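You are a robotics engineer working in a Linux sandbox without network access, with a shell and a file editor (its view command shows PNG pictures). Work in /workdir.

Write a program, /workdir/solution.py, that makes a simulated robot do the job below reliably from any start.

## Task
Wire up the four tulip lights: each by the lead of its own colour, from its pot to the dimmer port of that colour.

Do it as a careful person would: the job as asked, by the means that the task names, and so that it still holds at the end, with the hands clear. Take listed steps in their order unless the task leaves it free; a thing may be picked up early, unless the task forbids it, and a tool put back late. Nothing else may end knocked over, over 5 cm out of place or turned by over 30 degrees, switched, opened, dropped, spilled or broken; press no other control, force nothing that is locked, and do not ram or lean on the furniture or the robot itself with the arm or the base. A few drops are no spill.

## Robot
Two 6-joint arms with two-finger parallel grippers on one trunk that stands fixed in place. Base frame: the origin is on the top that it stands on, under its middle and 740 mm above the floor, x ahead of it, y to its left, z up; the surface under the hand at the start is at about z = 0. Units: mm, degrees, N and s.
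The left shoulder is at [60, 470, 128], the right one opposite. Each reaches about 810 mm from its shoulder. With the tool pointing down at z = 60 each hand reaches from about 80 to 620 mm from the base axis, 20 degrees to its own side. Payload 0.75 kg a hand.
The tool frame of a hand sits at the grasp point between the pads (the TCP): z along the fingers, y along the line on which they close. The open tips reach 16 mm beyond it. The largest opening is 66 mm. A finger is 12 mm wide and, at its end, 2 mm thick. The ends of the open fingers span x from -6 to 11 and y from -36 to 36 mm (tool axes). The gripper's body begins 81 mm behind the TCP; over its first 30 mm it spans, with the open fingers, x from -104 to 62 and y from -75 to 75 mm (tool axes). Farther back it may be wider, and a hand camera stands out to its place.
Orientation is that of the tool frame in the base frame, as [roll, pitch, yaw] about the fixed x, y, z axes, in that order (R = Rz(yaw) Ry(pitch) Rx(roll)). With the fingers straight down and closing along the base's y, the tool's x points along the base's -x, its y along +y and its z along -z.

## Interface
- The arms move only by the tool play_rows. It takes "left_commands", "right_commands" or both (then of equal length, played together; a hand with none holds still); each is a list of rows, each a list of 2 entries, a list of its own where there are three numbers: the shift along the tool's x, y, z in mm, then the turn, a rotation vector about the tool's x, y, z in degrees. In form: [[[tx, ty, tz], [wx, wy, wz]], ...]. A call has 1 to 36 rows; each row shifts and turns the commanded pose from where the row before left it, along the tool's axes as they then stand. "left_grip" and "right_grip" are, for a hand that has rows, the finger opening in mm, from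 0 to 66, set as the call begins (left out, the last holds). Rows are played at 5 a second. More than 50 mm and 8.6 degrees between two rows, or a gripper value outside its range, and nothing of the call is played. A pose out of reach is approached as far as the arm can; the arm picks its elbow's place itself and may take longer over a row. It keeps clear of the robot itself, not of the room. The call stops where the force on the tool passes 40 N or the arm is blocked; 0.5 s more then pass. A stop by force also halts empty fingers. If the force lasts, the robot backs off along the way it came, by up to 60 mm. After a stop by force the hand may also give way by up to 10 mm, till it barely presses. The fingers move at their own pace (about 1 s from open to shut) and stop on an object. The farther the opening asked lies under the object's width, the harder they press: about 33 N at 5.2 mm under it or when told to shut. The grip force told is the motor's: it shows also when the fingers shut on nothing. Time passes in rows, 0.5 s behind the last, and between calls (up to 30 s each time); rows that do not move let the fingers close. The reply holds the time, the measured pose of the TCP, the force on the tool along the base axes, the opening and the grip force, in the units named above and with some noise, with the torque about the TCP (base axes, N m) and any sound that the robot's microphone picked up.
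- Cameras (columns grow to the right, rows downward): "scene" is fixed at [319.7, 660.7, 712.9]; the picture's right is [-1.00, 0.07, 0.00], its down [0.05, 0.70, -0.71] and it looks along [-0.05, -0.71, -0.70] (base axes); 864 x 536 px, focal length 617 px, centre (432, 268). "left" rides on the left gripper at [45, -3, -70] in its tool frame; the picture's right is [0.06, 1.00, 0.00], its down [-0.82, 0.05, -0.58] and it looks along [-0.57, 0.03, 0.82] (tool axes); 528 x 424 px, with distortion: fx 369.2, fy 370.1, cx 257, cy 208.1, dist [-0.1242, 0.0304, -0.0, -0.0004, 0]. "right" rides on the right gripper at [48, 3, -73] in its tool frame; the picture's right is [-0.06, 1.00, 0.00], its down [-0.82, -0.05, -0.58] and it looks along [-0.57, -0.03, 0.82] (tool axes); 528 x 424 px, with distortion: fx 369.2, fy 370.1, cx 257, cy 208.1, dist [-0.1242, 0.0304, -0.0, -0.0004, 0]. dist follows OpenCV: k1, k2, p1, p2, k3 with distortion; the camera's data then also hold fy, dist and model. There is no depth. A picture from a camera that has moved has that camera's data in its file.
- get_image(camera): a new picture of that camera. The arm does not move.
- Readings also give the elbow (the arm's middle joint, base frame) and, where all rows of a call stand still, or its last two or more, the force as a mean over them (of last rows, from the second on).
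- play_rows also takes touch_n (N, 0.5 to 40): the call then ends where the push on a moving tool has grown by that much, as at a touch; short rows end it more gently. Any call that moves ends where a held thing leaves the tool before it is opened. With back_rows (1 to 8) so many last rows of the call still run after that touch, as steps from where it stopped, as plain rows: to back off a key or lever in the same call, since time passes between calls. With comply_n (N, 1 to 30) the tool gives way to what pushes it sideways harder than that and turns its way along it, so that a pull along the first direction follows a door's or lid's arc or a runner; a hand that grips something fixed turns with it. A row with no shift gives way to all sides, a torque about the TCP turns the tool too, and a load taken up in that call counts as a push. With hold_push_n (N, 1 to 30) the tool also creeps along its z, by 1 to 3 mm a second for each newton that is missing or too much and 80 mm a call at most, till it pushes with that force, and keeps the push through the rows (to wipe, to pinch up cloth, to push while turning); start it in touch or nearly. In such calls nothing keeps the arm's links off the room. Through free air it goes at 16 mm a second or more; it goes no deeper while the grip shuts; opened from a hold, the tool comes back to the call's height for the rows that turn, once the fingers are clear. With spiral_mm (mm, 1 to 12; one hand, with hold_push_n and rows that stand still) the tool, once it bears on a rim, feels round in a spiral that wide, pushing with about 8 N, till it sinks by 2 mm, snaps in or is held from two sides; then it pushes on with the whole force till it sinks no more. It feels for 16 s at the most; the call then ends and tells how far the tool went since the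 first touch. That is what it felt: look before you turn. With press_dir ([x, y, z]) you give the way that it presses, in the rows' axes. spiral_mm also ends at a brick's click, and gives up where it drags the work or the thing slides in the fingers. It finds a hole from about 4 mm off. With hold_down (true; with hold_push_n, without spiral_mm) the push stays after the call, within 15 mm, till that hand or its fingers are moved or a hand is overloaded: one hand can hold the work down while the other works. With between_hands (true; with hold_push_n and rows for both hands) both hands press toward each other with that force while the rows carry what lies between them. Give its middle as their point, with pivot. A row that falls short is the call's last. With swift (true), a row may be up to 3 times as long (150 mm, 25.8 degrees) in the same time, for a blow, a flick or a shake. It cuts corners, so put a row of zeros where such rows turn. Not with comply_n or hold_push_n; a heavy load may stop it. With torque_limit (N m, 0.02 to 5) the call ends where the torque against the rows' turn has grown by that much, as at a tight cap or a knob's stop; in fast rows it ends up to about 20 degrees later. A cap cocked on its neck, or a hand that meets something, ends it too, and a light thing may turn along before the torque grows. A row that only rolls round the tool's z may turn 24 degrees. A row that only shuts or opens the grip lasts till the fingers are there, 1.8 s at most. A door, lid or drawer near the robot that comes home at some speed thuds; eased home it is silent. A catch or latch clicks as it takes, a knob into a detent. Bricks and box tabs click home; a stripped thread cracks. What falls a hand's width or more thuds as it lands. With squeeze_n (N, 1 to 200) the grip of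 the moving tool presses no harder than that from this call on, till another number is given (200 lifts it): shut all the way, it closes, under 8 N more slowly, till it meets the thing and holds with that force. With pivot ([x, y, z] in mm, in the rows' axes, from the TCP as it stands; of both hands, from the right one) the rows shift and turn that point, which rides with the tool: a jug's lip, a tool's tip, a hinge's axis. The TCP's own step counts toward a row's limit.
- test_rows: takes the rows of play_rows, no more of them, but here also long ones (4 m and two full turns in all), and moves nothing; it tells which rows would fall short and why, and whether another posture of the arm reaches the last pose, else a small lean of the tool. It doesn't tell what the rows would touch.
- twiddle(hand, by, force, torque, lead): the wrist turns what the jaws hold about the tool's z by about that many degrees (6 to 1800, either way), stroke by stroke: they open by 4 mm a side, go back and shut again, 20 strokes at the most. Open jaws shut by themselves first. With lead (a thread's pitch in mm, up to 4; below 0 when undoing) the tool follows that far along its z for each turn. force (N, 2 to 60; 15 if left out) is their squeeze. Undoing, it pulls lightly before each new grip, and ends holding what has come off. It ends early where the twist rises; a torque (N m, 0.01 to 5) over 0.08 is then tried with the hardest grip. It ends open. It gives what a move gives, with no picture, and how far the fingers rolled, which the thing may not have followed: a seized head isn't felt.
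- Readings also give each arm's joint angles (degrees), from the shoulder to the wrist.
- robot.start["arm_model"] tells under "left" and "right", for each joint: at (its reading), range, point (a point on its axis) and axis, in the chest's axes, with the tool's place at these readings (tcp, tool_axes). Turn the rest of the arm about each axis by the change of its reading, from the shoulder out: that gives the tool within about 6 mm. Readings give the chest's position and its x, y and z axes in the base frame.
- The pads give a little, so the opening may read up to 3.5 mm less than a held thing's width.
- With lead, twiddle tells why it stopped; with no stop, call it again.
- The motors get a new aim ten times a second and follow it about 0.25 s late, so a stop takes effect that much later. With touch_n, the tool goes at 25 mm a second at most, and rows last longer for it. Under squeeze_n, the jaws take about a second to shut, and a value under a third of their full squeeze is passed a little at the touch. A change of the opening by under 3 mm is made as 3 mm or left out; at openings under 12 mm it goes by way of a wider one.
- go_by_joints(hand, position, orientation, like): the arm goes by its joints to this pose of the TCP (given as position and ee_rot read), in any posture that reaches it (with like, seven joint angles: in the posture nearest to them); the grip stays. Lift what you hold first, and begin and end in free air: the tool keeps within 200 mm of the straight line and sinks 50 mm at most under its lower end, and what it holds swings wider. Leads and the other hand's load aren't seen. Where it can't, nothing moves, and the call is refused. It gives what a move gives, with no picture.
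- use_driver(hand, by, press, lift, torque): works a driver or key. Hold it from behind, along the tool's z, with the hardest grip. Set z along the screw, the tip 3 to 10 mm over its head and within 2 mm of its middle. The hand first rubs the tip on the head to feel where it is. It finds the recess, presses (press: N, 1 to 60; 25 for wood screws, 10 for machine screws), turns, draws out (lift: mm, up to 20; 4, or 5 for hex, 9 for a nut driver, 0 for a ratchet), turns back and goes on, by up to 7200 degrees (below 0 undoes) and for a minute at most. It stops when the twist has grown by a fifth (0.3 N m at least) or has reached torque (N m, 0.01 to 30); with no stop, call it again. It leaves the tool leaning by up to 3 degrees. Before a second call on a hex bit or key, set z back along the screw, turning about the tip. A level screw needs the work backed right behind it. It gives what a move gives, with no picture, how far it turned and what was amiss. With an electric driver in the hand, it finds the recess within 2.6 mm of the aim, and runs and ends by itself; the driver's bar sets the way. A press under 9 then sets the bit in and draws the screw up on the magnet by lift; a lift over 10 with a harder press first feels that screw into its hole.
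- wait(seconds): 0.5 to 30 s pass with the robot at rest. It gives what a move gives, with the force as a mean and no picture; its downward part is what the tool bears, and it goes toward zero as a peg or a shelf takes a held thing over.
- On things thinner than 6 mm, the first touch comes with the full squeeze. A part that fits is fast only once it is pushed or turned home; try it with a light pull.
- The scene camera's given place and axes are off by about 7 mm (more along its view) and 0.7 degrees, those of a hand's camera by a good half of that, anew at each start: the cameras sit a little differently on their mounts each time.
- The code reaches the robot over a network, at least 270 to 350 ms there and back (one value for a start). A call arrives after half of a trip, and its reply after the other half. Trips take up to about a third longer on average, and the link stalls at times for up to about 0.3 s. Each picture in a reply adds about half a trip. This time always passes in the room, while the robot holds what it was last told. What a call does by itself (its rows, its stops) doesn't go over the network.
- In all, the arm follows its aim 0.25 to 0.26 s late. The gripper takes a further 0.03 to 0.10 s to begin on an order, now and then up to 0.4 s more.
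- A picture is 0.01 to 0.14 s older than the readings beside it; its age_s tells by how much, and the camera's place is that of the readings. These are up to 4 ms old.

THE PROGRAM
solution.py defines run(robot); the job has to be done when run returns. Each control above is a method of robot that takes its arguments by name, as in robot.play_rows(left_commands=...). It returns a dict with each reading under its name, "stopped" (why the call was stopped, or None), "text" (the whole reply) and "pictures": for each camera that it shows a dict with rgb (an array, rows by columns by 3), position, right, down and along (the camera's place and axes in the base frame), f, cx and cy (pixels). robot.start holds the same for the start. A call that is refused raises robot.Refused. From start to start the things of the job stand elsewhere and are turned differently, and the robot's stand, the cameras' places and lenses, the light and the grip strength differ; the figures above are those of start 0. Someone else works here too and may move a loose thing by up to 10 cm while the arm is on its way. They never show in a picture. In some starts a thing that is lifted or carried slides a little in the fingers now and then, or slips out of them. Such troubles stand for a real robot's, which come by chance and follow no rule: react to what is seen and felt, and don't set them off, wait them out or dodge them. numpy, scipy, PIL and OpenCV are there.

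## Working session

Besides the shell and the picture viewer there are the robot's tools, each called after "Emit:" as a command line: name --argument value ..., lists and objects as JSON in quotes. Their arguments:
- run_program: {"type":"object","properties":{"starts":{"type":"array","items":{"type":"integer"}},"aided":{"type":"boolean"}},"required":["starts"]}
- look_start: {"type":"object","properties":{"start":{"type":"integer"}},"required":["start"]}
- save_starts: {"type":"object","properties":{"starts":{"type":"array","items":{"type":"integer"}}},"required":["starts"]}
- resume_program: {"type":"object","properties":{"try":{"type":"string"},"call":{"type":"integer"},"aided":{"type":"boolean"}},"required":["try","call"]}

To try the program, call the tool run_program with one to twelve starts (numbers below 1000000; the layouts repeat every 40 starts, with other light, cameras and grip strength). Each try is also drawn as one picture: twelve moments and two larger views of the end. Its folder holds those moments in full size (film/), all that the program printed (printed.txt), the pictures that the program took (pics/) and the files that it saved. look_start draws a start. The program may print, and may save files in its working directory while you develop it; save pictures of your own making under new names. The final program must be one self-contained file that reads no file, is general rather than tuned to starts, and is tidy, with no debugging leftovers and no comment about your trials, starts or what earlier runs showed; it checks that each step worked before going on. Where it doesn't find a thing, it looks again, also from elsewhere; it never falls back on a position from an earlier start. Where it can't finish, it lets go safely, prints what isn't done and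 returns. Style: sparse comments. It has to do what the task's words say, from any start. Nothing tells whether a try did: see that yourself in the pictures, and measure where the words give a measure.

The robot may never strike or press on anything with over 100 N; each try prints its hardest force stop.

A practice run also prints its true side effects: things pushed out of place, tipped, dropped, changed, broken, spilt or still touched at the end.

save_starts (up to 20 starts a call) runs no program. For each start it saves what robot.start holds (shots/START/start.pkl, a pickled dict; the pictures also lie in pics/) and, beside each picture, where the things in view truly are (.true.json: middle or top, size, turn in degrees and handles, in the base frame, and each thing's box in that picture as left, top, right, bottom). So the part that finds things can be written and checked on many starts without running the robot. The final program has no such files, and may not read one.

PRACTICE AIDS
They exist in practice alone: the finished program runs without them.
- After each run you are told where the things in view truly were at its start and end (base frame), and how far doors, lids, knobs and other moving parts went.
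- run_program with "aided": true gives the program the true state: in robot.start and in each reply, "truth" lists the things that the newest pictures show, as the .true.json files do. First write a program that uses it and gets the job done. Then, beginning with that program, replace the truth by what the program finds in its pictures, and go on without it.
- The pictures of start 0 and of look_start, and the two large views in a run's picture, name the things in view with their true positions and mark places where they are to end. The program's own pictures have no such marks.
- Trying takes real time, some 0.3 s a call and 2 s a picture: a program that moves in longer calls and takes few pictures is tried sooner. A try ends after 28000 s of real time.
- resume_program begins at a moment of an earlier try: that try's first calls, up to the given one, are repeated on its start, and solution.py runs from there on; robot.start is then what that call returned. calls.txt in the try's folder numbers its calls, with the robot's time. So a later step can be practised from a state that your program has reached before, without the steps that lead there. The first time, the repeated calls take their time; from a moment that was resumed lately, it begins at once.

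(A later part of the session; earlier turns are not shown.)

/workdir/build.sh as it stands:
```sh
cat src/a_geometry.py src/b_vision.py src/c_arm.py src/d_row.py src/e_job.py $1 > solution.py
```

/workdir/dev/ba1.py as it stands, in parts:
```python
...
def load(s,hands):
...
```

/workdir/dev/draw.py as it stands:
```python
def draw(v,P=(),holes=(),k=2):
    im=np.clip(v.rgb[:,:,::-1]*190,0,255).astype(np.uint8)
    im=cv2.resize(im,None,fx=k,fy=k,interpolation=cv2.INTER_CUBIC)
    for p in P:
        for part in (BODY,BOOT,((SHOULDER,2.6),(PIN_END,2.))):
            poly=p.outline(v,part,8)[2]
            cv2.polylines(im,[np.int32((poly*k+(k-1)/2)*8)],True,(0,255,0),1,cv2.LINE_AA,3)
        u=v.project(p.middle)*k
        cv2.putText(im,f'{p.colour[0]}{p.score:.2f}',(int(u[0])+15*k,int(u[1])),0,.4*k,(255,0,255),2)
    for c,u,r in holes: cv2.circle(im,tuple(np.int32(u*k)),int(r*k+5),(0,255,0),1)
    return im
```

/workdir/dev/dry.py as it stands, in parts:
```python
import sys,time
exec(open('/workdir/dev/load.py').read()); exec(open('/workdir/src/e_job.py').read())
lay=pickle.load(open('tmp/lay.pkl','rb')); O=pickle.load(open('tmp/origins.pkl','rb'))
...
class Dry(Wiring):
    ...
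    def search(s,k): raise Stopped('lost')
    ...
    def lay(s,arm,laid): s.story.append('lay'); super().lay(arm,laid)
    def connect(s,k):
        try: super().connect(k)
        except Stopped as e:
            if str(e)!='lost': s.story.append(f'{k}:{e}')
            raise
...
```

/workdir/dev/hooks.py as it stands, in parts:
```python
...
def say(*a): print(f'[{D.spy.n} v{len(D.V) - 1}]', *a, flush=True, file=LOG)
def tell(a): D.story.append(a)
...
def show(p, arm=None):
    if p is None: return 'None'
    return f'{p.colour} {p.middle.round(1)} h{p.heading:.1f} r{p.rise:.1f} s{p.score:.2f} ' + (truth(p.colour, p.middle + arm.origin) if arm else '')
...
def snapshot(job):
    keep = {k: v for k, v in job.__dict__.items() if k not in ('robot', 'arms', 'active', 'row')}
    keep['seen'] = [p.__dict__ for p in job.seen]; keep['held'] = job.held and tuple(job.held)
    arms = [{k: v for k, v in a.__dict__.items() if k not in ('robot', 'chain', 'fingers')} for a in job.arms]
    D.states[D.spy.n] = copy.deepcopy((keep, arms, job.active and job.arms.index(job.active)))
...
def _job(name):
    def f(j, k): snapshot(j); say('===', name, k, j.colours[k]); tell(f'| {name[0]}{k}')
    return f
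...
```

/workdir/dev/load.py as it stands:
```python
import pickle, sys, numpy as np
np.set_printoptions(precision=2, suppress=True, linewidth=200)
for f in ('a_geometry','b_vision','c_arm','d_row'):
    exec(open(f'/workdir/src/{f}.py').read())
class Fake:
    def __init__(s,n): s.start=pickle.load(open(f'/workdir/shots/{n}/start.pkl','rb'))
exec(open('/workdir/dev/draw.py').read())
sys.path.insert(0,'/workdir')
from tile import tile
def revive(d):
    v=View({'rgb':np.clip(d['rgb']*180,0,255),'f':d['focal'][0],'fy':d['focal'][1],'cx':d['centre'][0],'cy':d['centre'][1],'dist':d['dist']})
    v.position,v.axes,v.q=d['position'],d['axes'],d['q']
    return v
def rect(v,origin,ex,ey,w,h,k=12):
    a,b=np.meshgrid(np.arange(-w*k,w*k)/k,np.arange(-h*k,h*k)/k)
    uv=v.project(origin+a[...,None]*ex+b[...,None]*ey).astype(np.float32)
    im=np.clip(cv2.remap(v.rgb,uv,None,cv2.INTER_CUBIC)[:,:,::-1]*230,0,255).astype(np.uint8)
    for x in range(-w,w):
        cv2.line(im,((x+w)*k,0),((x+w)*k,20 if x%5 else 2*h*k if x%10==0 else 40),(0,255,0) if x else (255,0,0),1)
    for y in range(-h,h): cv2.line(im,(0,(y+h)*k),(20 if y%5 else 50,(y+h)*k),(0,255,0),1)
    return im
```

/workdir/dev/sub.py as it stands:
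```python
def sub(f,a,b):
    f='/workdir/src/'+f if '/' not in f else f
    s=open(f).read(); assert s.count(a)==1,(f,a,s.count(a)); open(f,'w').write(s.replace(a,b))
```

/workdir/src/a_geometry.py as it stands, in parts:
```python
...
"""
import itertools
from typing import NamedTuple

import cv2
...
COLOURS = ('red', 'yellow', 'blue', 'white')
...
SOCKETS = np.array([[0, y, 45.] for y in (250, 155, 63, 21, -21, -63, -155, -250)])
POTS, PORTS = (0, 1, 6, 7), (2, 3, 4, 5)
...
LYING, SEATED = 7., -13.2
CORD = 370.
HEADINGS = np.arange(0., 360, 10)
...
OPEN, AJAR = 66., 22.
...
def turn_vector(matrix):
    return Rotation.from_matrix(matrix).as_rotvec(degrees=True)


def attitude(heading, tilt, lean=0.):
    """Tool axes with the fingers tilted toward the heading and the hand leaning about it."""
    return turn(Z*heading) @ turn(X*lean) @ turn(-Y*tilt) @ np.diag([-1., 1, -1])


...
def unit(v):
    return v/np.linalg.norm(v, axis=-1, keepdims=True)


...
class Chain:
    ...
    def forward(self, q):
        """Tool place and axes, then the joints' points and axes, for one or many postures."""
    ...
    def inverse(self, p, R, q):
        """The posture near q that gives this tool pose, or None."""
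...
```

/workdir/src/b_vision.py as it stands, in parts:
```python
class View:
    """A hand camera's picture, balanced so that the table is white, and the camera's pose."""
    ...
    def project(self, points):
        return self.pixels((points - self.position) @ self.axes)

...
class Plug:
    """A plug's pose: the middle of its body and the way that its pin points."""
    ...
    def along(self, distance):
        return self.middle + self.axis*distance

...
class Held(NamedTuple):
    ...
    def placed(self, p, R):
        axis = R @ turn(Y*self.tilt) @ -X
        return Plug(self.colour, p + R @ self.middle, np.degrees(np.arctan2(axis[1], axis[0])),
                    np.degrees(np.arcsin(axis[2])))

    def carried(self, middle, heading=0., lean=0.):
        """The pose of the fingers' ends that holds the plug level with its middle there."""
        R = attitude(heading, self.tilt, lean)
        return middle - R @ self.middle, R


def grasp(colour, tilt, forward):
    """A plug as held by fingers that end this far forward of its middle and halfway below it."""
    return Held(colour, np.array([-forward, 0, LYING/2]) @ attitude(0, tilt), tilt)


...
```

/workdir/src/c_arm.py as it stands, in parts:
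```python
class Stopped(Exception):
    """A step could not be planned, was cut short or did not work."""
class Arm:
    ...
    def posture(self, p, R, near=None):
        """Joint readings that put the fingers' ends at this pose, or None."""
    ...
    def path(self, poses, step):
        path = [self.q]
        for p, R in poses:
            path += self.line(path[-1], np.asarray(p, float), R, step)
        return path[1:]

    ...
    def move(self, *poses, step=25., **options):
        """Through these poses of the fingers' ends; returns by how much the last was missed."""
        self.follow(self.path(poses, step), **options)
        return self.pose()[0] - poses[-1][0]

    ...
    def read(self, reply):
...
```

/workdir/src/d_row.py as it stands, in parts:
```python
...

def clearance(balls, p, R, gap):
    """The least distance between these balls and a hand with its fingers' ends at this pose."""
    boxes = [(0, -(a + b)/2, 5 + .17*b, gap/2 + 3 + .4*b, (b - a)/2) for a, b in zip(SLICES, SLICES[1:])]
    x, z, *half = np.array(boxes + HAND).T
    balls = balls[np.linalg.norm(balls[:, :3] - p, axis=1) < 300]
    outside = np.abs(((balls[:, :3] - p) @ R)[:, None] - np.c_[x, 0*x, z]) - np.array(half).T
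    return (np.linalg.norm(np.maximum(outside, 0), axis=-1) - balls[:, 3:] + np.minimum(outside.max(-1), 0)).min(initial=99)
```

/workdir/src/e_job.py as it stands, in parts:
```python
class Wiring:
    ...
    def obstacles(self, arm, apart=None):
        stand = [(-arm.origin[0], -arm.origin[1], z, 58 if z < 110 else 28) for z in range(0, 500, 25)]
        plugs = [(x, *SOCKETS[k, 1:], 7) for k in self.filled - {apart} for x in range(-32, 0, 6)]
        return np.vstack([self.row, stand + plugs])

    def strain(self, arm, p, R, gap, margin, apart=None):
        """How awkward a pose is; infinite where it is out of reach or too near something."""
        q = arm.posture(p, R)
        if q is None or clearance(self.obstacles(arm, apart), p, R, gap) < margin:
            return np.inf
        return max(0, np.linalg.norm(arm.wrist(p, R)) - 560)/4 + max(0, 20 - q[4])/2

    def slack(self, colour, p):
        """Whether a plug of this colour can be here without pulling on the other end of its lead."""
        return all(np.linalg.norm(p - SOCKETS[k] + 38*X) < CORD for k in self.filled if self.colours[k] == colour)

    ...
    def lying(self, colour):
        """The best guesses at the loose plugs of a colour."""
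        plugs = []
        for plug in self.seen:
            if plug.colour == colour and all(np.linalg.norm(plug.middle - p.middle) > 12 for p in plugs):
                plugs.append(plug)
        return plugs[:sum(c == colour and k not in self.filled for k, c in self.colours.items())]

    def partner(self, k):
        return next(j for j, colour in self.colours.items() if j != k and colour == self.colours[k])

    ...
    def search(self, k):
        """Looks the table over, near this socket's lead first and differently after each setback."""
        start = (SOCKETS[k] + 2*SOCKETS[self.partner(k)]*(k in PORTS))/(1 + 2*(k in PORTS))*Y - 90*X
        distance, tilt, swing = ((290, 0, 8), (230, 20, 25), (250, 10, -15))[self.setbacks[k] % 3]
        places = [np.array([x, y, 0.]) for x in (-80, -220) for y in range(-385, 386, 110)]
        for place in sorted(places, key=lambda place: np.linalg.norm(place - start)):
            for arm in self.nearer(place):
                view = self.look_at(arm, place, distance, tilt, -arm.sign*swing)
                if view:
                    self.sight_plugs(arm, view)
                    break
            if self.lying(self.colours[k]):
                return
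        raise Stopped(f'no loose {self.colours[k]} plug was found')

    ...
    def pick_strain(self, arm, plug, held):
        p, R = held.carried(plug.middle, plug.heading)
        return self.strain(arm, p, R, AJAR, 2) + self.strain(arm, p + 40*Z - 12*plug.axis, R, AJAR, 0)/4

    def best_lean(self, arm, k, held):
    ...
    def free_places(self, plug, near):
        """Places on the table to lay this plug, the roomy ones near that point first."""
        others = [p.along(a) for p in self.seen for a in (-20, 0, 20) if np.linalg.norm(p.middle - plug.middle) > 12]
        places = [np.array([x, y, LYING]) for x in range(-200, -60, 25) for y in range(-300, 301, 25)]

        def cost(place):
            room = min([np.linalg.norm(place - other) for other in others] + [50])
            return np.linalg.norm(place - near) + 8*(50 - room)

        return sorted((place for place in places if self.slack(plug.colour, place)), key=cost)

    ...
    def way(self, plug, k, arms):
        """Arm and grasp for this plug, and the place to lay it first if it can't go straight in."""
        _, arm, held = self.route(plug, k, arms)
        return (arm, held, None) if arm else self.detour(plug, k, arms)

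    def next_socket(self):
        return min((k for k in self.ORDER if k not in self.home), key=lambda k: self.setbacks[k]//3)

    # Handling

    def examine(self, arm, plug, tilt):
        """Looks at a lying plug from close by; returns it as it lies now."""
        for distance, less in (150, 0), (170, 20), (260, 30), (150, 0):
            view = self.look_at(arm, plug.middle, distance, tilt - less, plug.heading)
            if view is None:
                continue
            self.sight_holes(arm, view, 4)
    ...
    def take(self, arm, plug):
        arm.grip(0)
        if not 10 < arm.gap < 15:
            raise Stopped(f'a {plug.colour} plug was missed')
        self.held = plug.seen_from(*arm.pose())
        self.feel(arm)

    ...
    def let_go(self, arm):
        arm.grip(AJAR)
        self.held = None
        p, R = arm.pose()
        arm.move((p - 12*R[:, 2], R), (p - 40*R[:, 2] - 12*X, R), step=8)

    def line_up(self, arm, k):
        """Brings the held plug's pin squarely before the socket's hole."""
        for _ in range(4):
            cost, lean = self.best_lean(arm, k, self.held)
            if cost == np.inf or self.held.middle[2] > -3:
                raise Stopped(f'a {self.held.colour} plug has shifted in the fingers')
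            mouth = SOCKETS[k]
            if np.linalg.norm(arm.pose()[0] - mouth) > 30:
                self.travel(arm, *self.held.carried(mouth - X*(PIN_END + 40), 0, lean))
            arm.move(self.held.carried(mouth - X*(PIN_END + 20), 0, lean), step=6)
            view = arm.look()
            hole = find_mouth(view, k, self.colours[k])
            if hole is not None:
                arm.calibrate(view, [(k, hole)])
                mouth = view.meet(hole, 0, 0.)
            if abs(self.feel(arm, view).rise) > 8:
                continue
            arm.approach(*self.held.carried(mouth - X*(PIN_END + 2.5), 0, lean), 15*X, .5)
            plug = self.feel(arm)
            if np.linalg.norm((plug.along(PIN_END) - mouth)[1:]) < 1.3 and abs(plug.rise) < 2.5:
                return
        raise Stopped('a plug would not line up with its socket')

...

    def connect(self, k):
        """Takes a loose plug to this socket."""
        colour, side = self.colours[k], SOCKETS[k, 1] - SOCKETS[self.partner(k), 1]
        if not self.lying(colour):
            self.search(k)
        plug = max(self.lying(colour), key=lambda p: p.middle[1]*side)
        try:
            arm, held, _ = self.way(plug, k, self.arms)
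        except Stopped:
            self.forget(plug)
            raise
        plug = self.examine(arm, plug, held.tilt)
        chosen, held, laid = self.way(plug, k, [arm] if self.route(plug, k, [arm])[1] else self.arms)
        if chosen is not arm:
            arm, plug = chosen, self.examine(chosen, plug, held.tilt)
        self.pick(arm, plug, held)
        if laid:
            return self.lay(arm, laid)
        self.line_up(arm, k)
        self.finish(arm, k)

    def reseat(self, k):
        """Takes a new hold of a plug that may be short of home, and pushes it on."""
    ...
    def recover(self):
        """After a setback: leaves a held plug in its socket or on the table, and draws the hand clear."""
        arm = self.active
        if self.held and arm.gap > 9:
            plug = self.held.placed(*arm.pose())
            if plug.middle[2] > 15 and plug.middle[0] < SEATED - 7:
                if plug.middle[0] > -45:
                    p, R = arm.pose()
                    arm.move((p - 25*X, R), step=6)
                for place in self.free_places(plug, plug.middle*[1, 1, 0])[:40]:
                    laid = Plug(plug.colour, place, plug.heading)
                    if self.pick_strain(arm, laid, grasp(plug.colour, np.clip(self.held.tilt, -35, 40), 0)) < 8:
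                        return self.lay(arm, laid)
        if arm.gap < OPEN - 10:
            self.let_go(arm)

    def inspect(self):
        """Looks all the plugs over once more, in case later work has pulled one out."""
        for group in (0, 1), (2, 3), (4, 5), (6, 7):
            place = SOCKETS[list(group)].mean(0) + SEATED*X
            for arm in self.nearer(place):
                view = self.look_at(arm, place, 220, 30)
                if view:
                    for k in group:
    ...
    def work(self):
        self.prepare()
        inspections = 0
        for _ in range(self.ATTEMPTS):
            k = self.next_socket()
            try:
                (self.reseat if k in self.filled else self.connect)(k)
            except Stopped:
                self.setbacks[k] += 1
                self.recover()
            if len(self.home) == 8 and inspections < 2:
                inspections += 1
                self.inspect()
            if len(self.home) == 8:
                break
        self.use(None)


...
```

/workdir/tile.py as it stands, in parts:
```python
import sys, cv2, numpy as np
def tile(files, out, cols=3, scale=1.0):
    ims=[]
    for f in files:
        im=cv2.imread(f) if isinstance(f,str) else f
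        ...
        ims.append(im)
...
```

```bash
cd /workdir; time python3 dev/dry.py wild
```

```text
1 [403.   6.] 3 1s ['6:a yellow plug is out of reach', '0:a red plug is out of reach', 'CRASH out of reach'] ['r[-45. 226.]83', 'r[-51. 225.]-72', 'y[-83. -44.]17', 'y[-35. -46.]67', 'b[ -94. -190.]6', 'b[ -86. -261.]6']
3 [ 473. -106.] 7 1s ['5:a white plug is out of reach', 'CRASH out of reach'] ['w[-96. 213.]62', 'w[-35. 151.]-142']
6 [470. -60.] 7 2s ['1:a white plug is out of reach', '7:a blue plug has shifted in the fingers', 'lay', 'lay', 'CRASH out of reach'] ['w[-35. 187.]-84', 'w[-84.  64.]-27']
7 [432. -23.] 7 1s ['0:a red plug is out of reach', '0:a red plug has shifted in the fingers', 'lay', 'CRASH out of reach'] ['r[-35. 325.]154', 'r[-35. 191.]-56']
10 [465. -41.] 7 1s ['lay', '4:a blue plug is out of reach', 'CRASH out of reach'] ['b[ -46. -205.]-36', 'b[ -87. -262.]-36']
11 [463. -30.] 7 2s ['lay', '4:a blue plug is out of reach', 'CRASH out of reach'] ['b[ -35. -126.]32', 'b[ -85. -236.]-110']
12 [352.  27.] 2 3s ['lay', 'lay', '6:there is no clear way', '6:there is no clear way', 'CRASH out of reach'] ['r[-72. 282.]35', 'r[-31. 223.]35', 'y[-117.  126.]-148', 'y[-35.  19.]149', 'b[-149. -191.]-1', 'b[-150. -263.]-1']
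13 [405. -62.] 6 1s ['5:a white plug is out of reach', '0:a red plug is out of reach', 'CRASH out of reach'] ['r[-132.  249.]133', 'r[-74. 238.]-1', 'w[-86. 111.]18', 'w[-40.  17.]76']
14 [344. -79.] 8 1s ['6:a yellow plug has shifted in the fingers', 'lay', '2:a yellow plug has shifted in the fingers', 'lay'] []
15 [485.  -3.] 8 2s ['lay', '6:there is no clear way', '6:there is no clear way'] []
16 [403. -26.] 7 1s ['5:a white plug is out of reach', 'CRASH out of reach'] ['w[-31. 185.]-10', 'w[-35. 160.]173']
17 [453. -94.] 7 1s ['4:a blue plug is out of reach', 'CRASH out of reach'] ['b[ -35. -183.]-146', 'b[-136. -267.]-26']
18 [ 341. -117.] 7 2s ['1:a white plug is out of reach', 'lay', '3:a red plug has shifted in the fingers', 'lay', 'CRASH out of reach'] ['w[-35. 147.]117', 'w[-44.  57.]27']
20 [391.  22.] 7 1s ['4:a blue plug is out of reach', 'CRASH out of reach'] ['b[ -26. -201.]-18', 'b[ -40. -338.]77']
25 [406. -45.] 7 1s ['2:a yellow plug is out of reach', 'CRASH out of reach'] ['y[-35. -50.]62', 'y[ -43. -127.]0']
26 [374.  11.] 7 1s ['4:a blue plug is out of reach', 'CRASH out of reach'] ['b[ -24. -221.]-37', 'b[ -39. -278.]-37']
29 [359. -14.] 7 2s ['lay', 'lay', '7:there is no clear way', 'CRASH out of reach'] ['b[ -95. -234.]7', 'b[ -86. -305.]7']
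32 [411. -33.] 6 1s ['2:a yellow plug is out of reach', 'CRASH out of reach'] ['y[-54. -20.]46', 'y[ -92. -100.]-8', 'b[-123. -234.]-152', 'b[-109. -243.]-30']
34 [387. -68.] 8 1s ['lay', '4:a blue plug has shifted in the fingers', 'lay'] []
35 [447.  47.] 7 1s ['5:a white plug is out of reach', 'CRASH out of reach'] ['w[-24. 189.]-19', 'w[-25. 121.]-19']
37 [407. -59.] 7 1s ['5:a white plug is out of reach', 'CRASH out of reach'] ['w[-61. 233.]0', 'w[-35. 108.]-91']
38 [394.  47.] 7 2s ['lay', '4:a blue plug is out of reach', 'CRASH out of reach'] ['b[ -35. -200.]-133', 'b[ -52. -304.]-74']
39 [391. -83.] 7 1s ['5:a white plug has shifted in the fingers', 'lay', '4:out of reach', 'CRASH out of reach'] ['b[-142.  -75.]-126', 'b[-134.  -94.]141']
real	0m57.139s
user	0m57.164s
sys	0m0.073s
```

```bash
cd /workdir; ls runs/013_start1/film | tail -4; cat > tmp/a.py <<'E'
exec(open('/workdir/dev/load.py').read())
import glob
s=Fake(1).start['pictures']['scene']
sv=View(s); sv.position=np.array(s['position'])-[401,30,0]+[7,0,0]; sv.axes=np.array([s['right'],s['down'],s['along']]).T
f=sorted(glob.glob('runs/013_start1/film/*'))
im=cv2.imread([x for x in f][-1]); print(im.shape,f[-1])
V,log,moves,fingers=pickle.load(open('runs/013_start1/views.pkl','rb'))
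print([t for t in log[-2][2].get('truth',[]) if 'lead' in t['name']])
for l in log[::-1]:
    T=[t for t in l[2].get('truth',[]) if t['name']=='white lead']
    if T: print(T); break
def cord(a,b):
    t=np.linspace(0,1,25)[:,None]
    return np.c_[-38-135*(4*t*(1-t))**.8, a+(b-a)*t, 3+42*np.abs(2*t-1)**2]
k=im.shape[1]/864
for a,b in ((250,21),(155,-63),(63,-155)):
    for u in sv.project(cord(a,b)): cv2.circle(im,tuple(np.int32(u*k)),1,(0,255,0),-1)
cv2.imwrite('tmp/t.png',cv2.resize(im[int(170*k):int(500*k),int(100*k):int(520*k)],None,fx=2.4/k,fy=2.4/k))
E
python3 tmp/a.py
```

```text
08_236s.png
09_292s.png
10_360s.png
11_422s.png
(400, 640, 3) runs/013_start1/film/11_422s.png
[{'name': 'red lead', 'centre': [289.0, 166.0, 22.0], 'corners': [[269.0, 243.0, 13.0], [268.0, 88.0, 18.0], [364.0, 51.0, 45.0], [364.0, 280.0, 45.0]], 'top_z': 45.0}, {'name': 'white lead', 'centre': [288.0, 83.0, 18.0], 'corners': [[266.0, 160.0, 12.0], [274.0, 9.0, 10.0], [360.0, -33.0, 44.0], [364.0, 185.0, 45.0]], 'top_z': 45.0}, {'name': 'yellow lead', 'centre': [289.0, -18.0, 20.0], 'corners': [[268.0, 59.0, 13.0], [271.0, -97.0, 13.0], [364.0, -125.0, 45.0], [364.0, 93.0, 45.0]], 'top_z': 45.0}, {'name': 'blue lead', 'centre': [248.0, -232.0, 13.0], 'corners': [[184.0, -225.0, 2.0], [197.0, -284.0, 2.0], [364.0, -220.0, 45.0], [364.0, -220.0, 45.0]], 'top_z': 45.0}]
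[{'name': 'white lead', 'centre': [288.0, 83.0, 18.0], 'corners': [[266.0, 160.0, 12.0], [274.0, 9.0, 10.0], [360.0, -33.0, 44.0], [364.0, 185.0, 45.0]], 'top_z': 45.0}]
```

View /workdir/tmp/t.png

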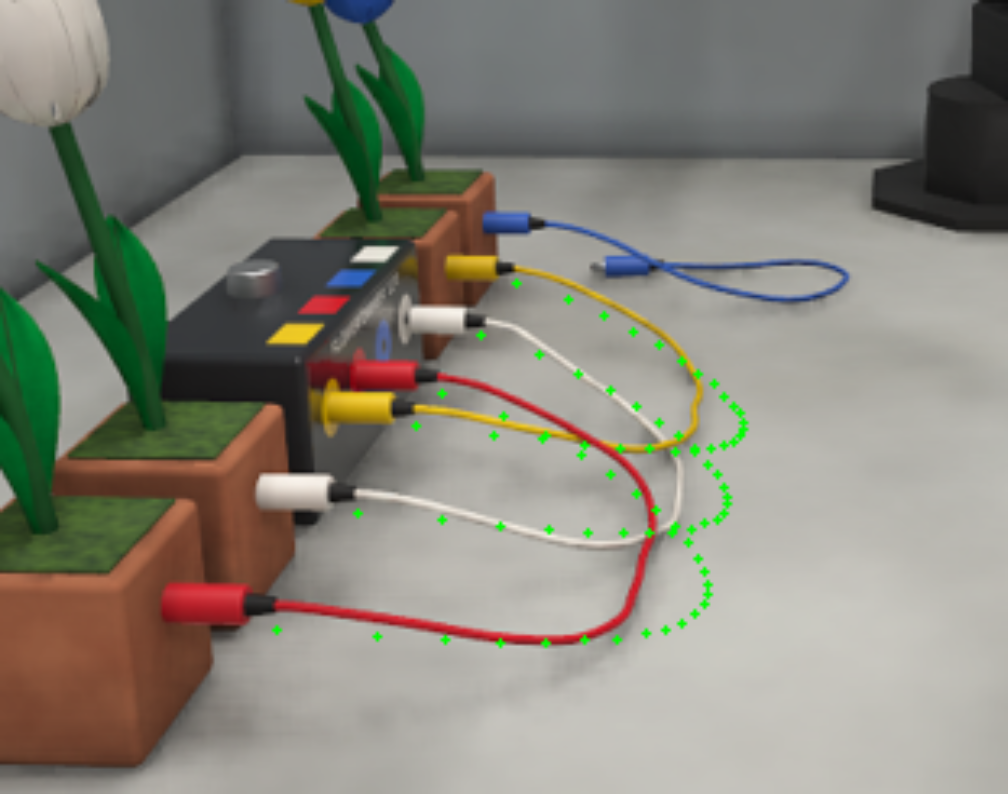

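```bash
cd /workdir; python3 - <<'E'
import sys; sys.path.insert(0,'dev')
from sub import sub
sub('a_geometry.py',"CORD = 370.","CORD = 335.")
sub('d_row.py','''def clearance(''','''def plug_shape(k):
    return np.array([(x, *SOCKETS[k, 1:], 7 if x > -26 else 4) for x in range(-35, 0, 5)])


def cord_shape(k, other, wired):
    """Points of the cord that hangs from a socket: all the way to the other socket once that is wired."""
    angle = np.radians(np.arange(0, 181 if wired else 31, 3))
    across = SOCKETS[k, 1] + (SOCKETS[other, 1] - SOCKETS[k, 1])*(1 - np.cos(angle))/2*wired
    return np.c_[-38 - 112*np.abs(np.sin(angle))**.7, across]


def clearance(''')
sub('e_job.py','''        plugs = [(x, *SOCKETS[k, 1:], 7) for k in self.filled - {apart} for x in range(-32, 0, 6)]
        return np.vstack([self.row, stand + plugs])''','''        return np.vstack([self.row, stand, *map(plug_shape, self.filled - {apart})])''')
sub('e_job.py','''        return self.strain(arm, p, R, AJAR, 2) + self.strain(arm, p + 40*Z - 12*plug.axis, R, AJAR, 0)/4
''','''        strain = self.strain(arm, p, R, AJAR, -3) + self.strain(arm, p + 40*Z - 12*plug.axis, R, AJAR, -3)/4
        return strain if strain == np.inf else strain + 2*max(0, 4 - clearance(self.obstacles(arm), p, R, AJAR))
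''')
sub('e_job.py','''    def next_socket(self):
        return min((k for k in self.ORDER if k not in self.home), key=lambda k: self.setbacks[k]//3)
''','''    def hindrance(self, k, plug):
        """How much a plug in this socket, and its cord, would be in the way of picking that one up."""
        cord = np.vstack([plug_shape(k)[:, :2], cord_shape(k, self.partner(k), self.partner(k) in self.filled)])
        away = np.linalg.norm(plug.along(np.c_[[-12, 0, 12]])[:, None, :2] - cord, axis=-1).min()
        pose = grasp(plug.colour, 30, 3).carried(plug.middle, plug.heading)
        return max(0, 30 - away) + 3*np.clip(5 - clearance(plug_shape(k), *pose, AJAR), 0, 10)

    def choose(self):
        """The socket to work on and the plug for it, so that the plugs still loose stay easy to take."""
        loose = [plug for colour in COLOURS for plug in self.lying(colour)]
        jobs = []
        for k in set(range(8)) - self.home:
            cost = self.ORDER.index(k)/2 + 8*self.setbacks[k]
            mine = [plug for plug in loose if plug.colour == self.colours[k]]
            if k in self.filled or not mine:
                jobs.append((cost - 20*(k in self.filled), k, None))
                continue
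            side = SOCKETS[k, 1] - SOCKETS[self.partner(k), 1]
            for plug in mine:
                crossed = any((other.middle[1] - plug.middle[1])*side > 0 for other in mine)
                hindrance = sum(self.hindrance(k, other) for other in loose if other is not plug)
                jobs.append((cost + 8*crossed + hindrance, k, plug))
        return min(jobs, key=lambda job: job[0])[1:]
''')
sub('e_job.py','''    def connect(self, k):
        """Takes a loose plug to this socket."""
        colour, side = self.colours[k], SOCKETS[k, 1] - SOCKETS[self.partner(k), 1]
        if not self.lying(colour):
            self.search(k)
        plug = max(self.lying(colour), key=lambda p: p.middle[1]*side)
        try:
''','''    def connect(self, k, plug):
        """Takes a loose plug to this socket."""
        try:
''')
sub('e_job.py','''            k = self.next_socket()
            try:
                (self.reseat if k in self.filled else self.connect)(k)
            except Stopped:
                self.setbacks[k] += 1
                self.recover()
''','''            k, plug = self.choose()
            try:
                if plug:
                    self.connect(k, plug)
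                elif k in self.filled:
                    self.reseat(k)
                else:
                    self.search(k)
            except Stopped:
                self.setbacks[k] += 1
                self.recover()
''')
sub('e_job.py','''            if cost == np.inf or self.held.middle[2] > -3:''','''            if cost == np.inf or self.held.carried(np.zeros(3))[0][2] > -1:''')
sub('e_job.py','''        arm = self.active
        if self.held and arm.gap > 9:
            plug = self.held.placed(*arm.pose())
            if plug.middle[2] > 15 and plug.middle[0] < SEATED - 7:
                if plug.middle[0] > -45:
                    p, R = arm.pose()
                    arm.move((p - 25*X, R), step=6)
                for place in self.free_places(plug, plug.middle*[1, 1, 0])[:40]:
                    laid = Plug(plug.colour, place, plug.heading)
                    if self.pick_strain(arm, laid, grasp(plug.colour, np.clip(self.held.tilt, -35, 40), 0)) < 8:
                        return self.lay(arm, laid)
        if arm.gap < OPEN - 10:
            self.let_go(arm)
''','''        arm = self.active
        with suppress(Stopped):
            if self.held and arm.gap > 9:
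                self.put_back(arm)
        with suppress(Stopped):
            if arm.gap < AJAR - 4:
                self.let_go(arm)

    def put_back(self, arm):
        p, R = arm.pose()
        plug = self.held.placed(p, R)
        if plug.middle[2] < 15 or plug.middle[0] > SEATED - 7:
            return
        if plug.middle[0] > -45:
            arm.move((p - 25*X, R), step=6)
        level = grasp(plug.colour, np.clip(self.held.tilt, -35, 40), 0)
        for place in self.free_places(plug, plug.middle*[1, 1, 0])[:40]:
            laid = Plug(plug.colour, place, plug.heading)
            if self.pick_strain(arm, laid, level) < 8:
                return self.lay(arm, laid)
''')
sub('e_job.py','''            room = min([np.linalg.norm(place - other) for other in others] + [50])
            return np.linalg.norm(place - near) + 8*(50 - room)
''','''            room = min([np.linalg.norm(place - other) for other in others] + [50])
            under = sum(self.hindrance(k, Plug(plug.colour, place, 0)) for k in self.filled)
            return np.linalg.norm(place - near) + 8*(50 - room + under)
''')
sub('a_geometry.py',"import itertools\n","import itertools\nfrom contextlib import suppress\n")
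sub('dev/hooks.py',"def f(j, k): snapshot(j); say('===', name, k, j.colours[k]); tell(f'| {name[0]}{k}')","""def f(j, k, plug=None):
        snapshot(j); under = plug and sum(j.hindrance(i, plug) for i in j.filled)
        say('===', name, k, show(plug), under); tell(f'| {name[0]}{k}' + (f' under{under:.0f}' if under else ''))""")
sub('dev/dry.py',"""    def connect(s,k):
        try: super().connect(k)""","""    def connect(s,k,plug):
        under=sum(s.hindrance(i, plug) for i in s.filled)
        if under>5: s.story.append(f'under{k}:{under:.0f}')
        try: super().connect(k,plug)""")
E
time python3 dev/dry.py plain; python3 dev/dry.py wild | cut -c1-250
```

```text
1 [403.   6.] 8 1s ['under5:15'] []
2 [405. -46.] 8 1s ['under4:19'] []
5 [405. -32.] 8 1s ['under5:86'] []
6 [470. -60.] 8 1s ['under2:21'] []
7 [432. -23.] 8 1s ['under5:103'] []
10 [465. -41.] 8 1s ['under4:6', 'under2:34', 'under5:39'] []
11 [463. -30.] 8 1s ['under5:13', 'under2:39'] []
13 [405. -62.] 8 1s ['under2:14', 'under4:27'] []
14 [344. -79.] 8 1s ['under5:29', 'under4:58'] []
18 [ 341. -117.] 8 1s ['under2:45'] []
20 [391.  22.] 8 1s ['under6:56'] []
21 [363.  26.] 8 1s ['under1:18'] []
23 [400.   0.] 8 1s ['under2:31'] []
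25 [406. -45.] 8 1s ['under2:44'] []
26 [374.  11.] 8 1s ['under3:15'] []
29 [359. -14.] 7 1s ['under5:6', '7:there is no clear way'] ['b[ -95. -234.]7', 'b[ -86. -305.]7']
31 [450.  10.] 8 1s ['under5:11', 'under6:74'] []
32 [411. -33.] 8 1s ['under2:8'] []
36 [404. -29.] 8 1s ['under3:5', 'under4:29'] []
39 [391. -83.] 8 1s ['under2:8'] []
1 [403.   6.] 7 2s ['lay', 'under2:74'] ['r[-45. 226.]83', 'r[-51. 225.]-72']
2 [405. -46.] 8 2s ['under5:7', 'under2:59'] []
3 [ 473. -106.] 8 2s ['lay', 'under5:21'] []
5 [405. -32.] 8 2s ['under5:86'] []
6 [470. -60.] 7 2s ['1:a white plug is out of reach', 'lay'] ['w[-35. 187.]-84', 'w[-84.  64.]-27']
7 [432. -23.] 7 1s ['0:a red plug is out of reach'] ['r[-35. 325.]154', 'r[-35. 191.]-56']
9 [405. -19.] 8 2s ['under4:14'] []
10 [465. -41.] 8 2s ['lay', 'under4:6', 'under2:34', 'under5:39'] []
11 [463. -30.] 8 2s ['under5:14', 'lay'] []
12 [352.  27.] 8 3s ['lay', 'lay', '6:there is no clear way'] []
13 [405. -62.] 6 1s ['5:a white plug is out of reach', '0:a red plug is out of reach', 'under4:27'] ['r[-132.  249.]133', 'r[-74. 238.]-1', 'w[-86. 111.]18', 'w[-40.  17.]76']
15 [485.  -3.] 8 1s ['under5:26'] []
17 [453. -94.] 7 1s ['4:a blue plug is out of reach'] ['b[ -35. -183.]-146', 'b[-136. -267.]-26']
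18 [ 341. -117.] 7 1s ['1:a white plug is out of reach'] ['w[-35. 147.]117', 'w[-44.  57.]27']
19 [468.  -5.] 7 2s ['0:there is no clear way', 'lay'] ['r[-47. 350.]-31', 'r[-130.  273.]91']
20 [391.  22.] 8 1s ['under5:18'] []
21 [363.  26.] 8 1s ['under6:5', 'under1:18'] []
22 [463. -59.] 8 1s ['under2:13', 'under1:49', 'under3:42'] []
23 [400.   0.] 8 1s ['under5:6', 'under2:31'] []
25 [406. -45.] 8 1s ['under4:13'] []
26 [374.  11.] 8 1s ['under4:23', 'under2:29', 'under3:15'] []
27 [ 319. -140.] 8 3s ['under2:60', 'lay'] []
29 [359. -14.] 7 2s ['4:there is no clear way', 'lay', 'under1:56'] ['b[ -95. -234.]7', 'b[ -86. -305.]7']
31 [450.  10.] 8 1s ['under5:11', 'under6:20'] []
32 [411. -33.] 7 1s ['under2:18'] ['b[-123. -234.]-152', 'b[-109. -243.]-30']
33 [471. -62.] 8 2s ['under4:9', 'under6:73'] []
34 [387. -68.] 7 2s ['lay', '7:there is no clear way', 'lay'] ['b[ -27. -253.]1', 'b[ -35. -358.]-178']
36 [404. -29.] 8 2s ['under3:5'] []
37 [407. -59.] 7 1s ['5:a white plug is out of reach'] ['w[-61. 233.]0', 'w[-35. 108.]-91']
38 [394.  47.] 7 2s ['lay', '4:a blue plug is out of reach'] ['b[ -35. -200.]-133', 'b[ -52. -304.]-74']
39 [391. -83.] 7 2s ['4:out of reach', '2:there is no clear way', '5:there is no clear way', '2:there is no clear way', '5:there is no clear way', '2:there is no clear way', '5:there is no clear way', 'under5:20'] ['b[-142.  -75.]-126', 'b[-134.  -94
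real	0m55.028s
user	0m54.636s
sys	0m0.109s
```

```bash
cd /workdir; python3 - <<'E'
import sys,re; sys.path.insert(0,'dev')
from sub import sub
s=open('src/d_row.py').read()
a=s.index('def cord_shape'); b=s.index('def clearance(')
s=s[:a]+'''def cord_shape(a, b):
    """Where on the table the cord between two plugs is to be expected: in a bow behind them."""
    a_end, b_end = a.along(-24.5)[:2], b.along(-24.5)[:2]
    depth = np.sqrt(max(2*(CORD/np.pi)**2 - np.sum((a_end - b_end)**2)/4, 0))
    angle = np.radians(np.c_[0:181:2])
    bow = depth*np.abs(np.sin(angle))**.7*unit(a.axis + b.axis + 1e-3)[:2]
    return a_end + (b_end - a_end)*(1 - np.cos(angle))/2 - bow


'''+s[b:]
open('src/d_row.py','w').write(s)
sub('a_geometry.py',"CORD = 335.","CORD = 360.")
sub('e_job.py',"+ 38*X) < CORD for","+ 38*X) < CORD - 25 for")
s=open('src/e_job.py').read()
a=s.index('    def hindrance(self'); b=s.index('    # Handling')
s=s[:a]+'''    def hindrance(self, ends, plug):
        """How much a lead, given by the known ones of its two plugs, is in the way of picking up this plug."""
        seated = [end for end in ends if end.middle[2] > 30]
        points = [end.along(np.c_[-24:15:6])[:, :2] for end in seated]
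        if len(ends) == 2 and ends[0].colour != plug.colour:
            points.append(cord_shape(*ends))
        if not points:
            return 0.
        away = np.linalg.norm(plug.along(np.c_[[-10, 2, 14]])[:, None, :2] - np.vstack(points), axis=-1).min()
        pose = grasp(plug.colour, 30, 3).carried(plug.middle, plug.heading)
        room = min([clearance(plug_shape(end), *pose, AJAR) for end in seated] + [5])
        return max(0, 28 - away)**2/10 + min(5 - room, 12)**2

    def ends(self, colour):
        return [self.seated(k) for k in self.filled if self.colours[k] == colour] + self.lying(colour)

    def schedule(self):
        """The first socket and plug of the order in which the leads hinder each other least."""
        loose = [plug for colour in COLOURS for plug in self.lying(colour)]

        @cache
        def hindrance(sockets, plugs, i):
            return self.hindrance([self.seated(k) for k in sockets] + [loose[j] for j in plugs], loose[i])

        def jobs(filled, left):
            leads = [(tuple(k for k in sorted(filled) if self.colours[k] == colour),
                      tuple(i for i in sorted(left) if loose[i].colour == colour)) for colour in COLOURS]
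            for i, k in itertools.product(left, set(range(8)) - filled):
                if self.colours[k] == loose[i].colour:
                    side = SOCKETS[k, 1] - SOCKETS[self.partner(k), 1]
                    mates = leads[COLOURS.index(loose[i].colour)][1]
                    cost = sum(hindrance(*lead, i) for lead in leads) + self.ORDER.index(k)*len(left)/20
                    cost += 10*any((loose[j].middle[1] - loose[i].middle[1])*side > 0 for j in mates)
                    cost += 4*(k in PORTS and len(mates) > 1)
                    yield cost + rest(filled | {k}, left - {i}), k, i

        @cache
        def rest(filled, left):
            return min(jobs(filled, left), default=(0,))[0]

        _, k, i = min(jobs(frozenset(self.filled), frozenset(range(len(loose)))),
                      key=lambda job: job[0] + 25*self.setbacks[job[1]])
        return k, loose[i]

    def choose(self):
        """The socket to work on, and the plug to take there if that is what it needs."""
        jobs = [(self.setbacks[k] - 2, k, None) for k in self.filled - self.home]
        jobs += [(self.setbacks[k] - .5, k, None) for k in self.ORDER
                 if k not in self.filled and len(self.ends(self.colours[k])) < 2]
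        if any(map(self.lying, COLOURS)):
            k, plug = self.schedule()
            jobs.append((self.setbacks[k], k, plug))
        return min(jobs, key=lambda job: job[0])[1:]

'''+s[b:]
open('src/e_job.py','w').write(s)
sub('d_row.py','''def plug_shape(k):
    return np.array([(x, *SOCKETS[k, 1:], 7 if x > -26 else 4) for x in range(-35, 0, 5)])''','''def plug_shape(plug):
    return np.array([(*plug.along(at), 7 if at > -12 else 4) for at in range(-21, 12, 5)])''')
sub('e_job.py',"*map(plug_shape, self.filled - {apart})])","*(plug_shape(self.seated(k)) for k in self.filled - {apart})])")
sub('e_job.py','''        places = [np.array([x, y, LYING]) for x in range(-200, -60, 25) for y in range(-300, 301, 25)]
''','''        leads = [self.ends(colour) for colour in COLOURS]
        places = [np.array([x, y, LYING]) for x in range(-200, -60, 25) for y in range(-300, 301, 25)]
''')
sub('e_job.py','''            under = sum(self.hindrance(k, Plug(plug.colour, place, 0)) for k in self.filled)
            return np.linalg.norm(place - near) + 8*(50 - room + under)''','''            under = sum(self.hindrance(ends, Plug(plug.colour, place, 0)) for ends in leads)
            return np.linalg.norm(place - near) + 8*(50 - room) + 4*under''')
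sub('e_job.py','''        start = (SOCKETS[k] + 2*SOCKETS[self.partner(k)]*(k in PORTS))/(1 + 2*(k in PORTS))*Y - 90*X
''','''        colour = self.colours[k]
        known = self.ends(colour)
        start = np.mean([end.middle for end in known] or [SOCKETS[k]], 0)*Y - 90*X
''')
sub('e_job.py','''            if self.lying(self.colours[k]):
                return
        raise Stopped(f'no loose {self.colours[k]} plug was found')''','''            if len(self.ends(colour)) > len(known):
                return
        raise Stopped(f'a {colour} plug was not found')''')
sub('a_geometry.py',"from contextlib import suppress\n","from contextlib import suppress\nfrom functools import cache\n")
sub('dev/hooks.py',"sum(j.hindrance(i, plug) for i in j.filled)","sum(j.hindrance(j.ends(c), plug) for c in COLOURS)")
sub('dev/hooks.py',"if under else ''","if under and under > 3 else ''")
sub('dev/dry.py',"""sum(s.hindrance(i, plug) for i in s.filled)
        if under>5: s.story.append(f'under{k}:{under:.0f}')""","""sum(s.hindrance(s.ends(c), plug) for c in COLOURS)
        if under>8: s.story.append(f'under{k}:{under:.0f}')
        m=[p for p in s.lying(plug.colour) if p is not plug]
        if m and k in PORTS: s.story.append(f'P{k}')
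        if m and (m[0].middle[1]-plug.middle[1])*(SOCKETS[k,1]-SOCKETS[s.partner(k),1])>0: s.story.append(f'X{k}')""")
E
time python3 dev/dry.py plain
```

```text
0 [472.  -5.] 8 2s ['P3'] []
2 [405. -46.] 8 2s ['X7', 'P5'] []
4 [398.  32.] 8 2s ['P4'] []
5 [405. -32.] 8 2s ['P2', 'P5'] []
6 [470. -60.] 8 2s ['under6:16'] []
7 [432. -23.] 8 2s ['X1', 'P3'] []
8 [403. -37.] 8 2s ['X1'] []
10 [465. -41.] 8 2s ['X6'] []
11 [463. -30.] 8 2s ['P5', 'P2'] []
12 [352.  27.] 8 2s ['P3'] []
14 [344. -79.] 8 2s ['X7'] []
15 [485.  -3.] 8 2s ['X6'] []
16 [403. -26.] 8 2s ['P2', 'P5'] []
18 [ 341. -117.] 8 2s ['P5', 'P3'] []
20 [391.  22.] 8 2s ['P4'] []
21 [363.  26.] 8 2s ['P5'] []
22 [463. -59.] 8 2s ['P4'] []
23 [400.   0.] 8 2s ['P5'] []
25 [406. -45.] 8 2s ['P2'] []
26 [374.  11.] 8 2s ['P4'] []
27 [ 319. -140.] 8 2s ['P3', 'under4:24'] []
29 [359. -14.] 6 2s ['7:there is no clear way'] ['b[ -95. -234.]7', 'b[ -86. -305.]7']
31 [450.  10.] 8 2s ['X7'] []
34 [387. -68.] 8 2s ['P4'] []
35 [447.  47.] 8 2s ['P5', 'P4'] []
36 [404. -29.] 8 2s ['P2', 'P4'] []
37 [407. -59.] 8 2s ['P5', 'X7'] []
39 [391. -83.] 8 2s ['X6', 'P5', 'P4'] []
real	1m9.690s
user	1m9.542s
sys	0m0.123s
```

```bash
cd /workdir; cat > tmp/a.py <<'E'
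import sys; sys.argv=['','plain']
exec(open('dev/dry.py').read().split('rng=')[0])
n=29
P=[Plug(c,np.array([x,y,7])-O[n],h,score=1) for c,x,y,h in lay[n]]
job=Dry(n,P)
old=Dry.travel
def tr(s,arm,p,R,height=75.,**k):
    try: old(s,arm,p,R,height,**k)
    except Stopped:
        here,axes=arm.pose(); print('FAIL',arm.side,here,turn_vector(axes@attitude(0,0).T),'->',p,turn_vector(R@attitude(0,0).T),arm.q,arm.posture(p,R), s.held)
        for pl,A in ((here,axes),(p,R)):
          for back in (30,70,110):
            v=np.array([min(pl[0],-back),pl[1],max(pl[2],height)]); q=arm.chain.inverse(v+arm.origin-A@arm.tip,A,arm.q); print(v,q,arm.chain.forward(q)[2][2],arm.posture(v,A) is not None)
        sys.exit()
Dry.travel=tr
job.work()
E
python3 tmp/a.py
```

```text
FAIL right [-114.81 -307.33   48.31] [ 0.37 -5.99  6.99] -> [ -94.93 -306.1    43.5 ] [  1.83 -29.96   6.84] [ 41.44 -16.23 140.53  -4.33  50.86  36.99] [ 53.81 -22.06 152.79 -40.01  34.48  77.34] None
[-114.81 -307.33   75.  ] [ 41.44 -19.49 137.39  -4.    57.25  36.41] [  27.07 -498.96  430.83] True
[-114.81 -307.33   75.  ] [ 41.44 -19.49 137.39  -4.    57.25  36.41] [  27.07 -498.96  430.83] True
[-114.81 -307.33   75.  ] [ 41.44 -19.49 137.39  -4.    57.25  36.41] [  27.07 -498.96  430.83] True
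[ -94.93 -306.1    75.  ] [ 53.82 -27.45 149.12 -33.12  41.78  68.61] [   9.56 -538.84  421.83] False
[ -94.93 -306.1    75.  ] [ 53.82 -27.45 149.12 -33.12  41.78  68.61] [   9.56 -538.84  421.83] False
[-110.  -306.1   75. ] [ 58.13 -29.49 150.44 -33.74  44.41  72.53] [   9.4  -551.27  418.6 ] False
```

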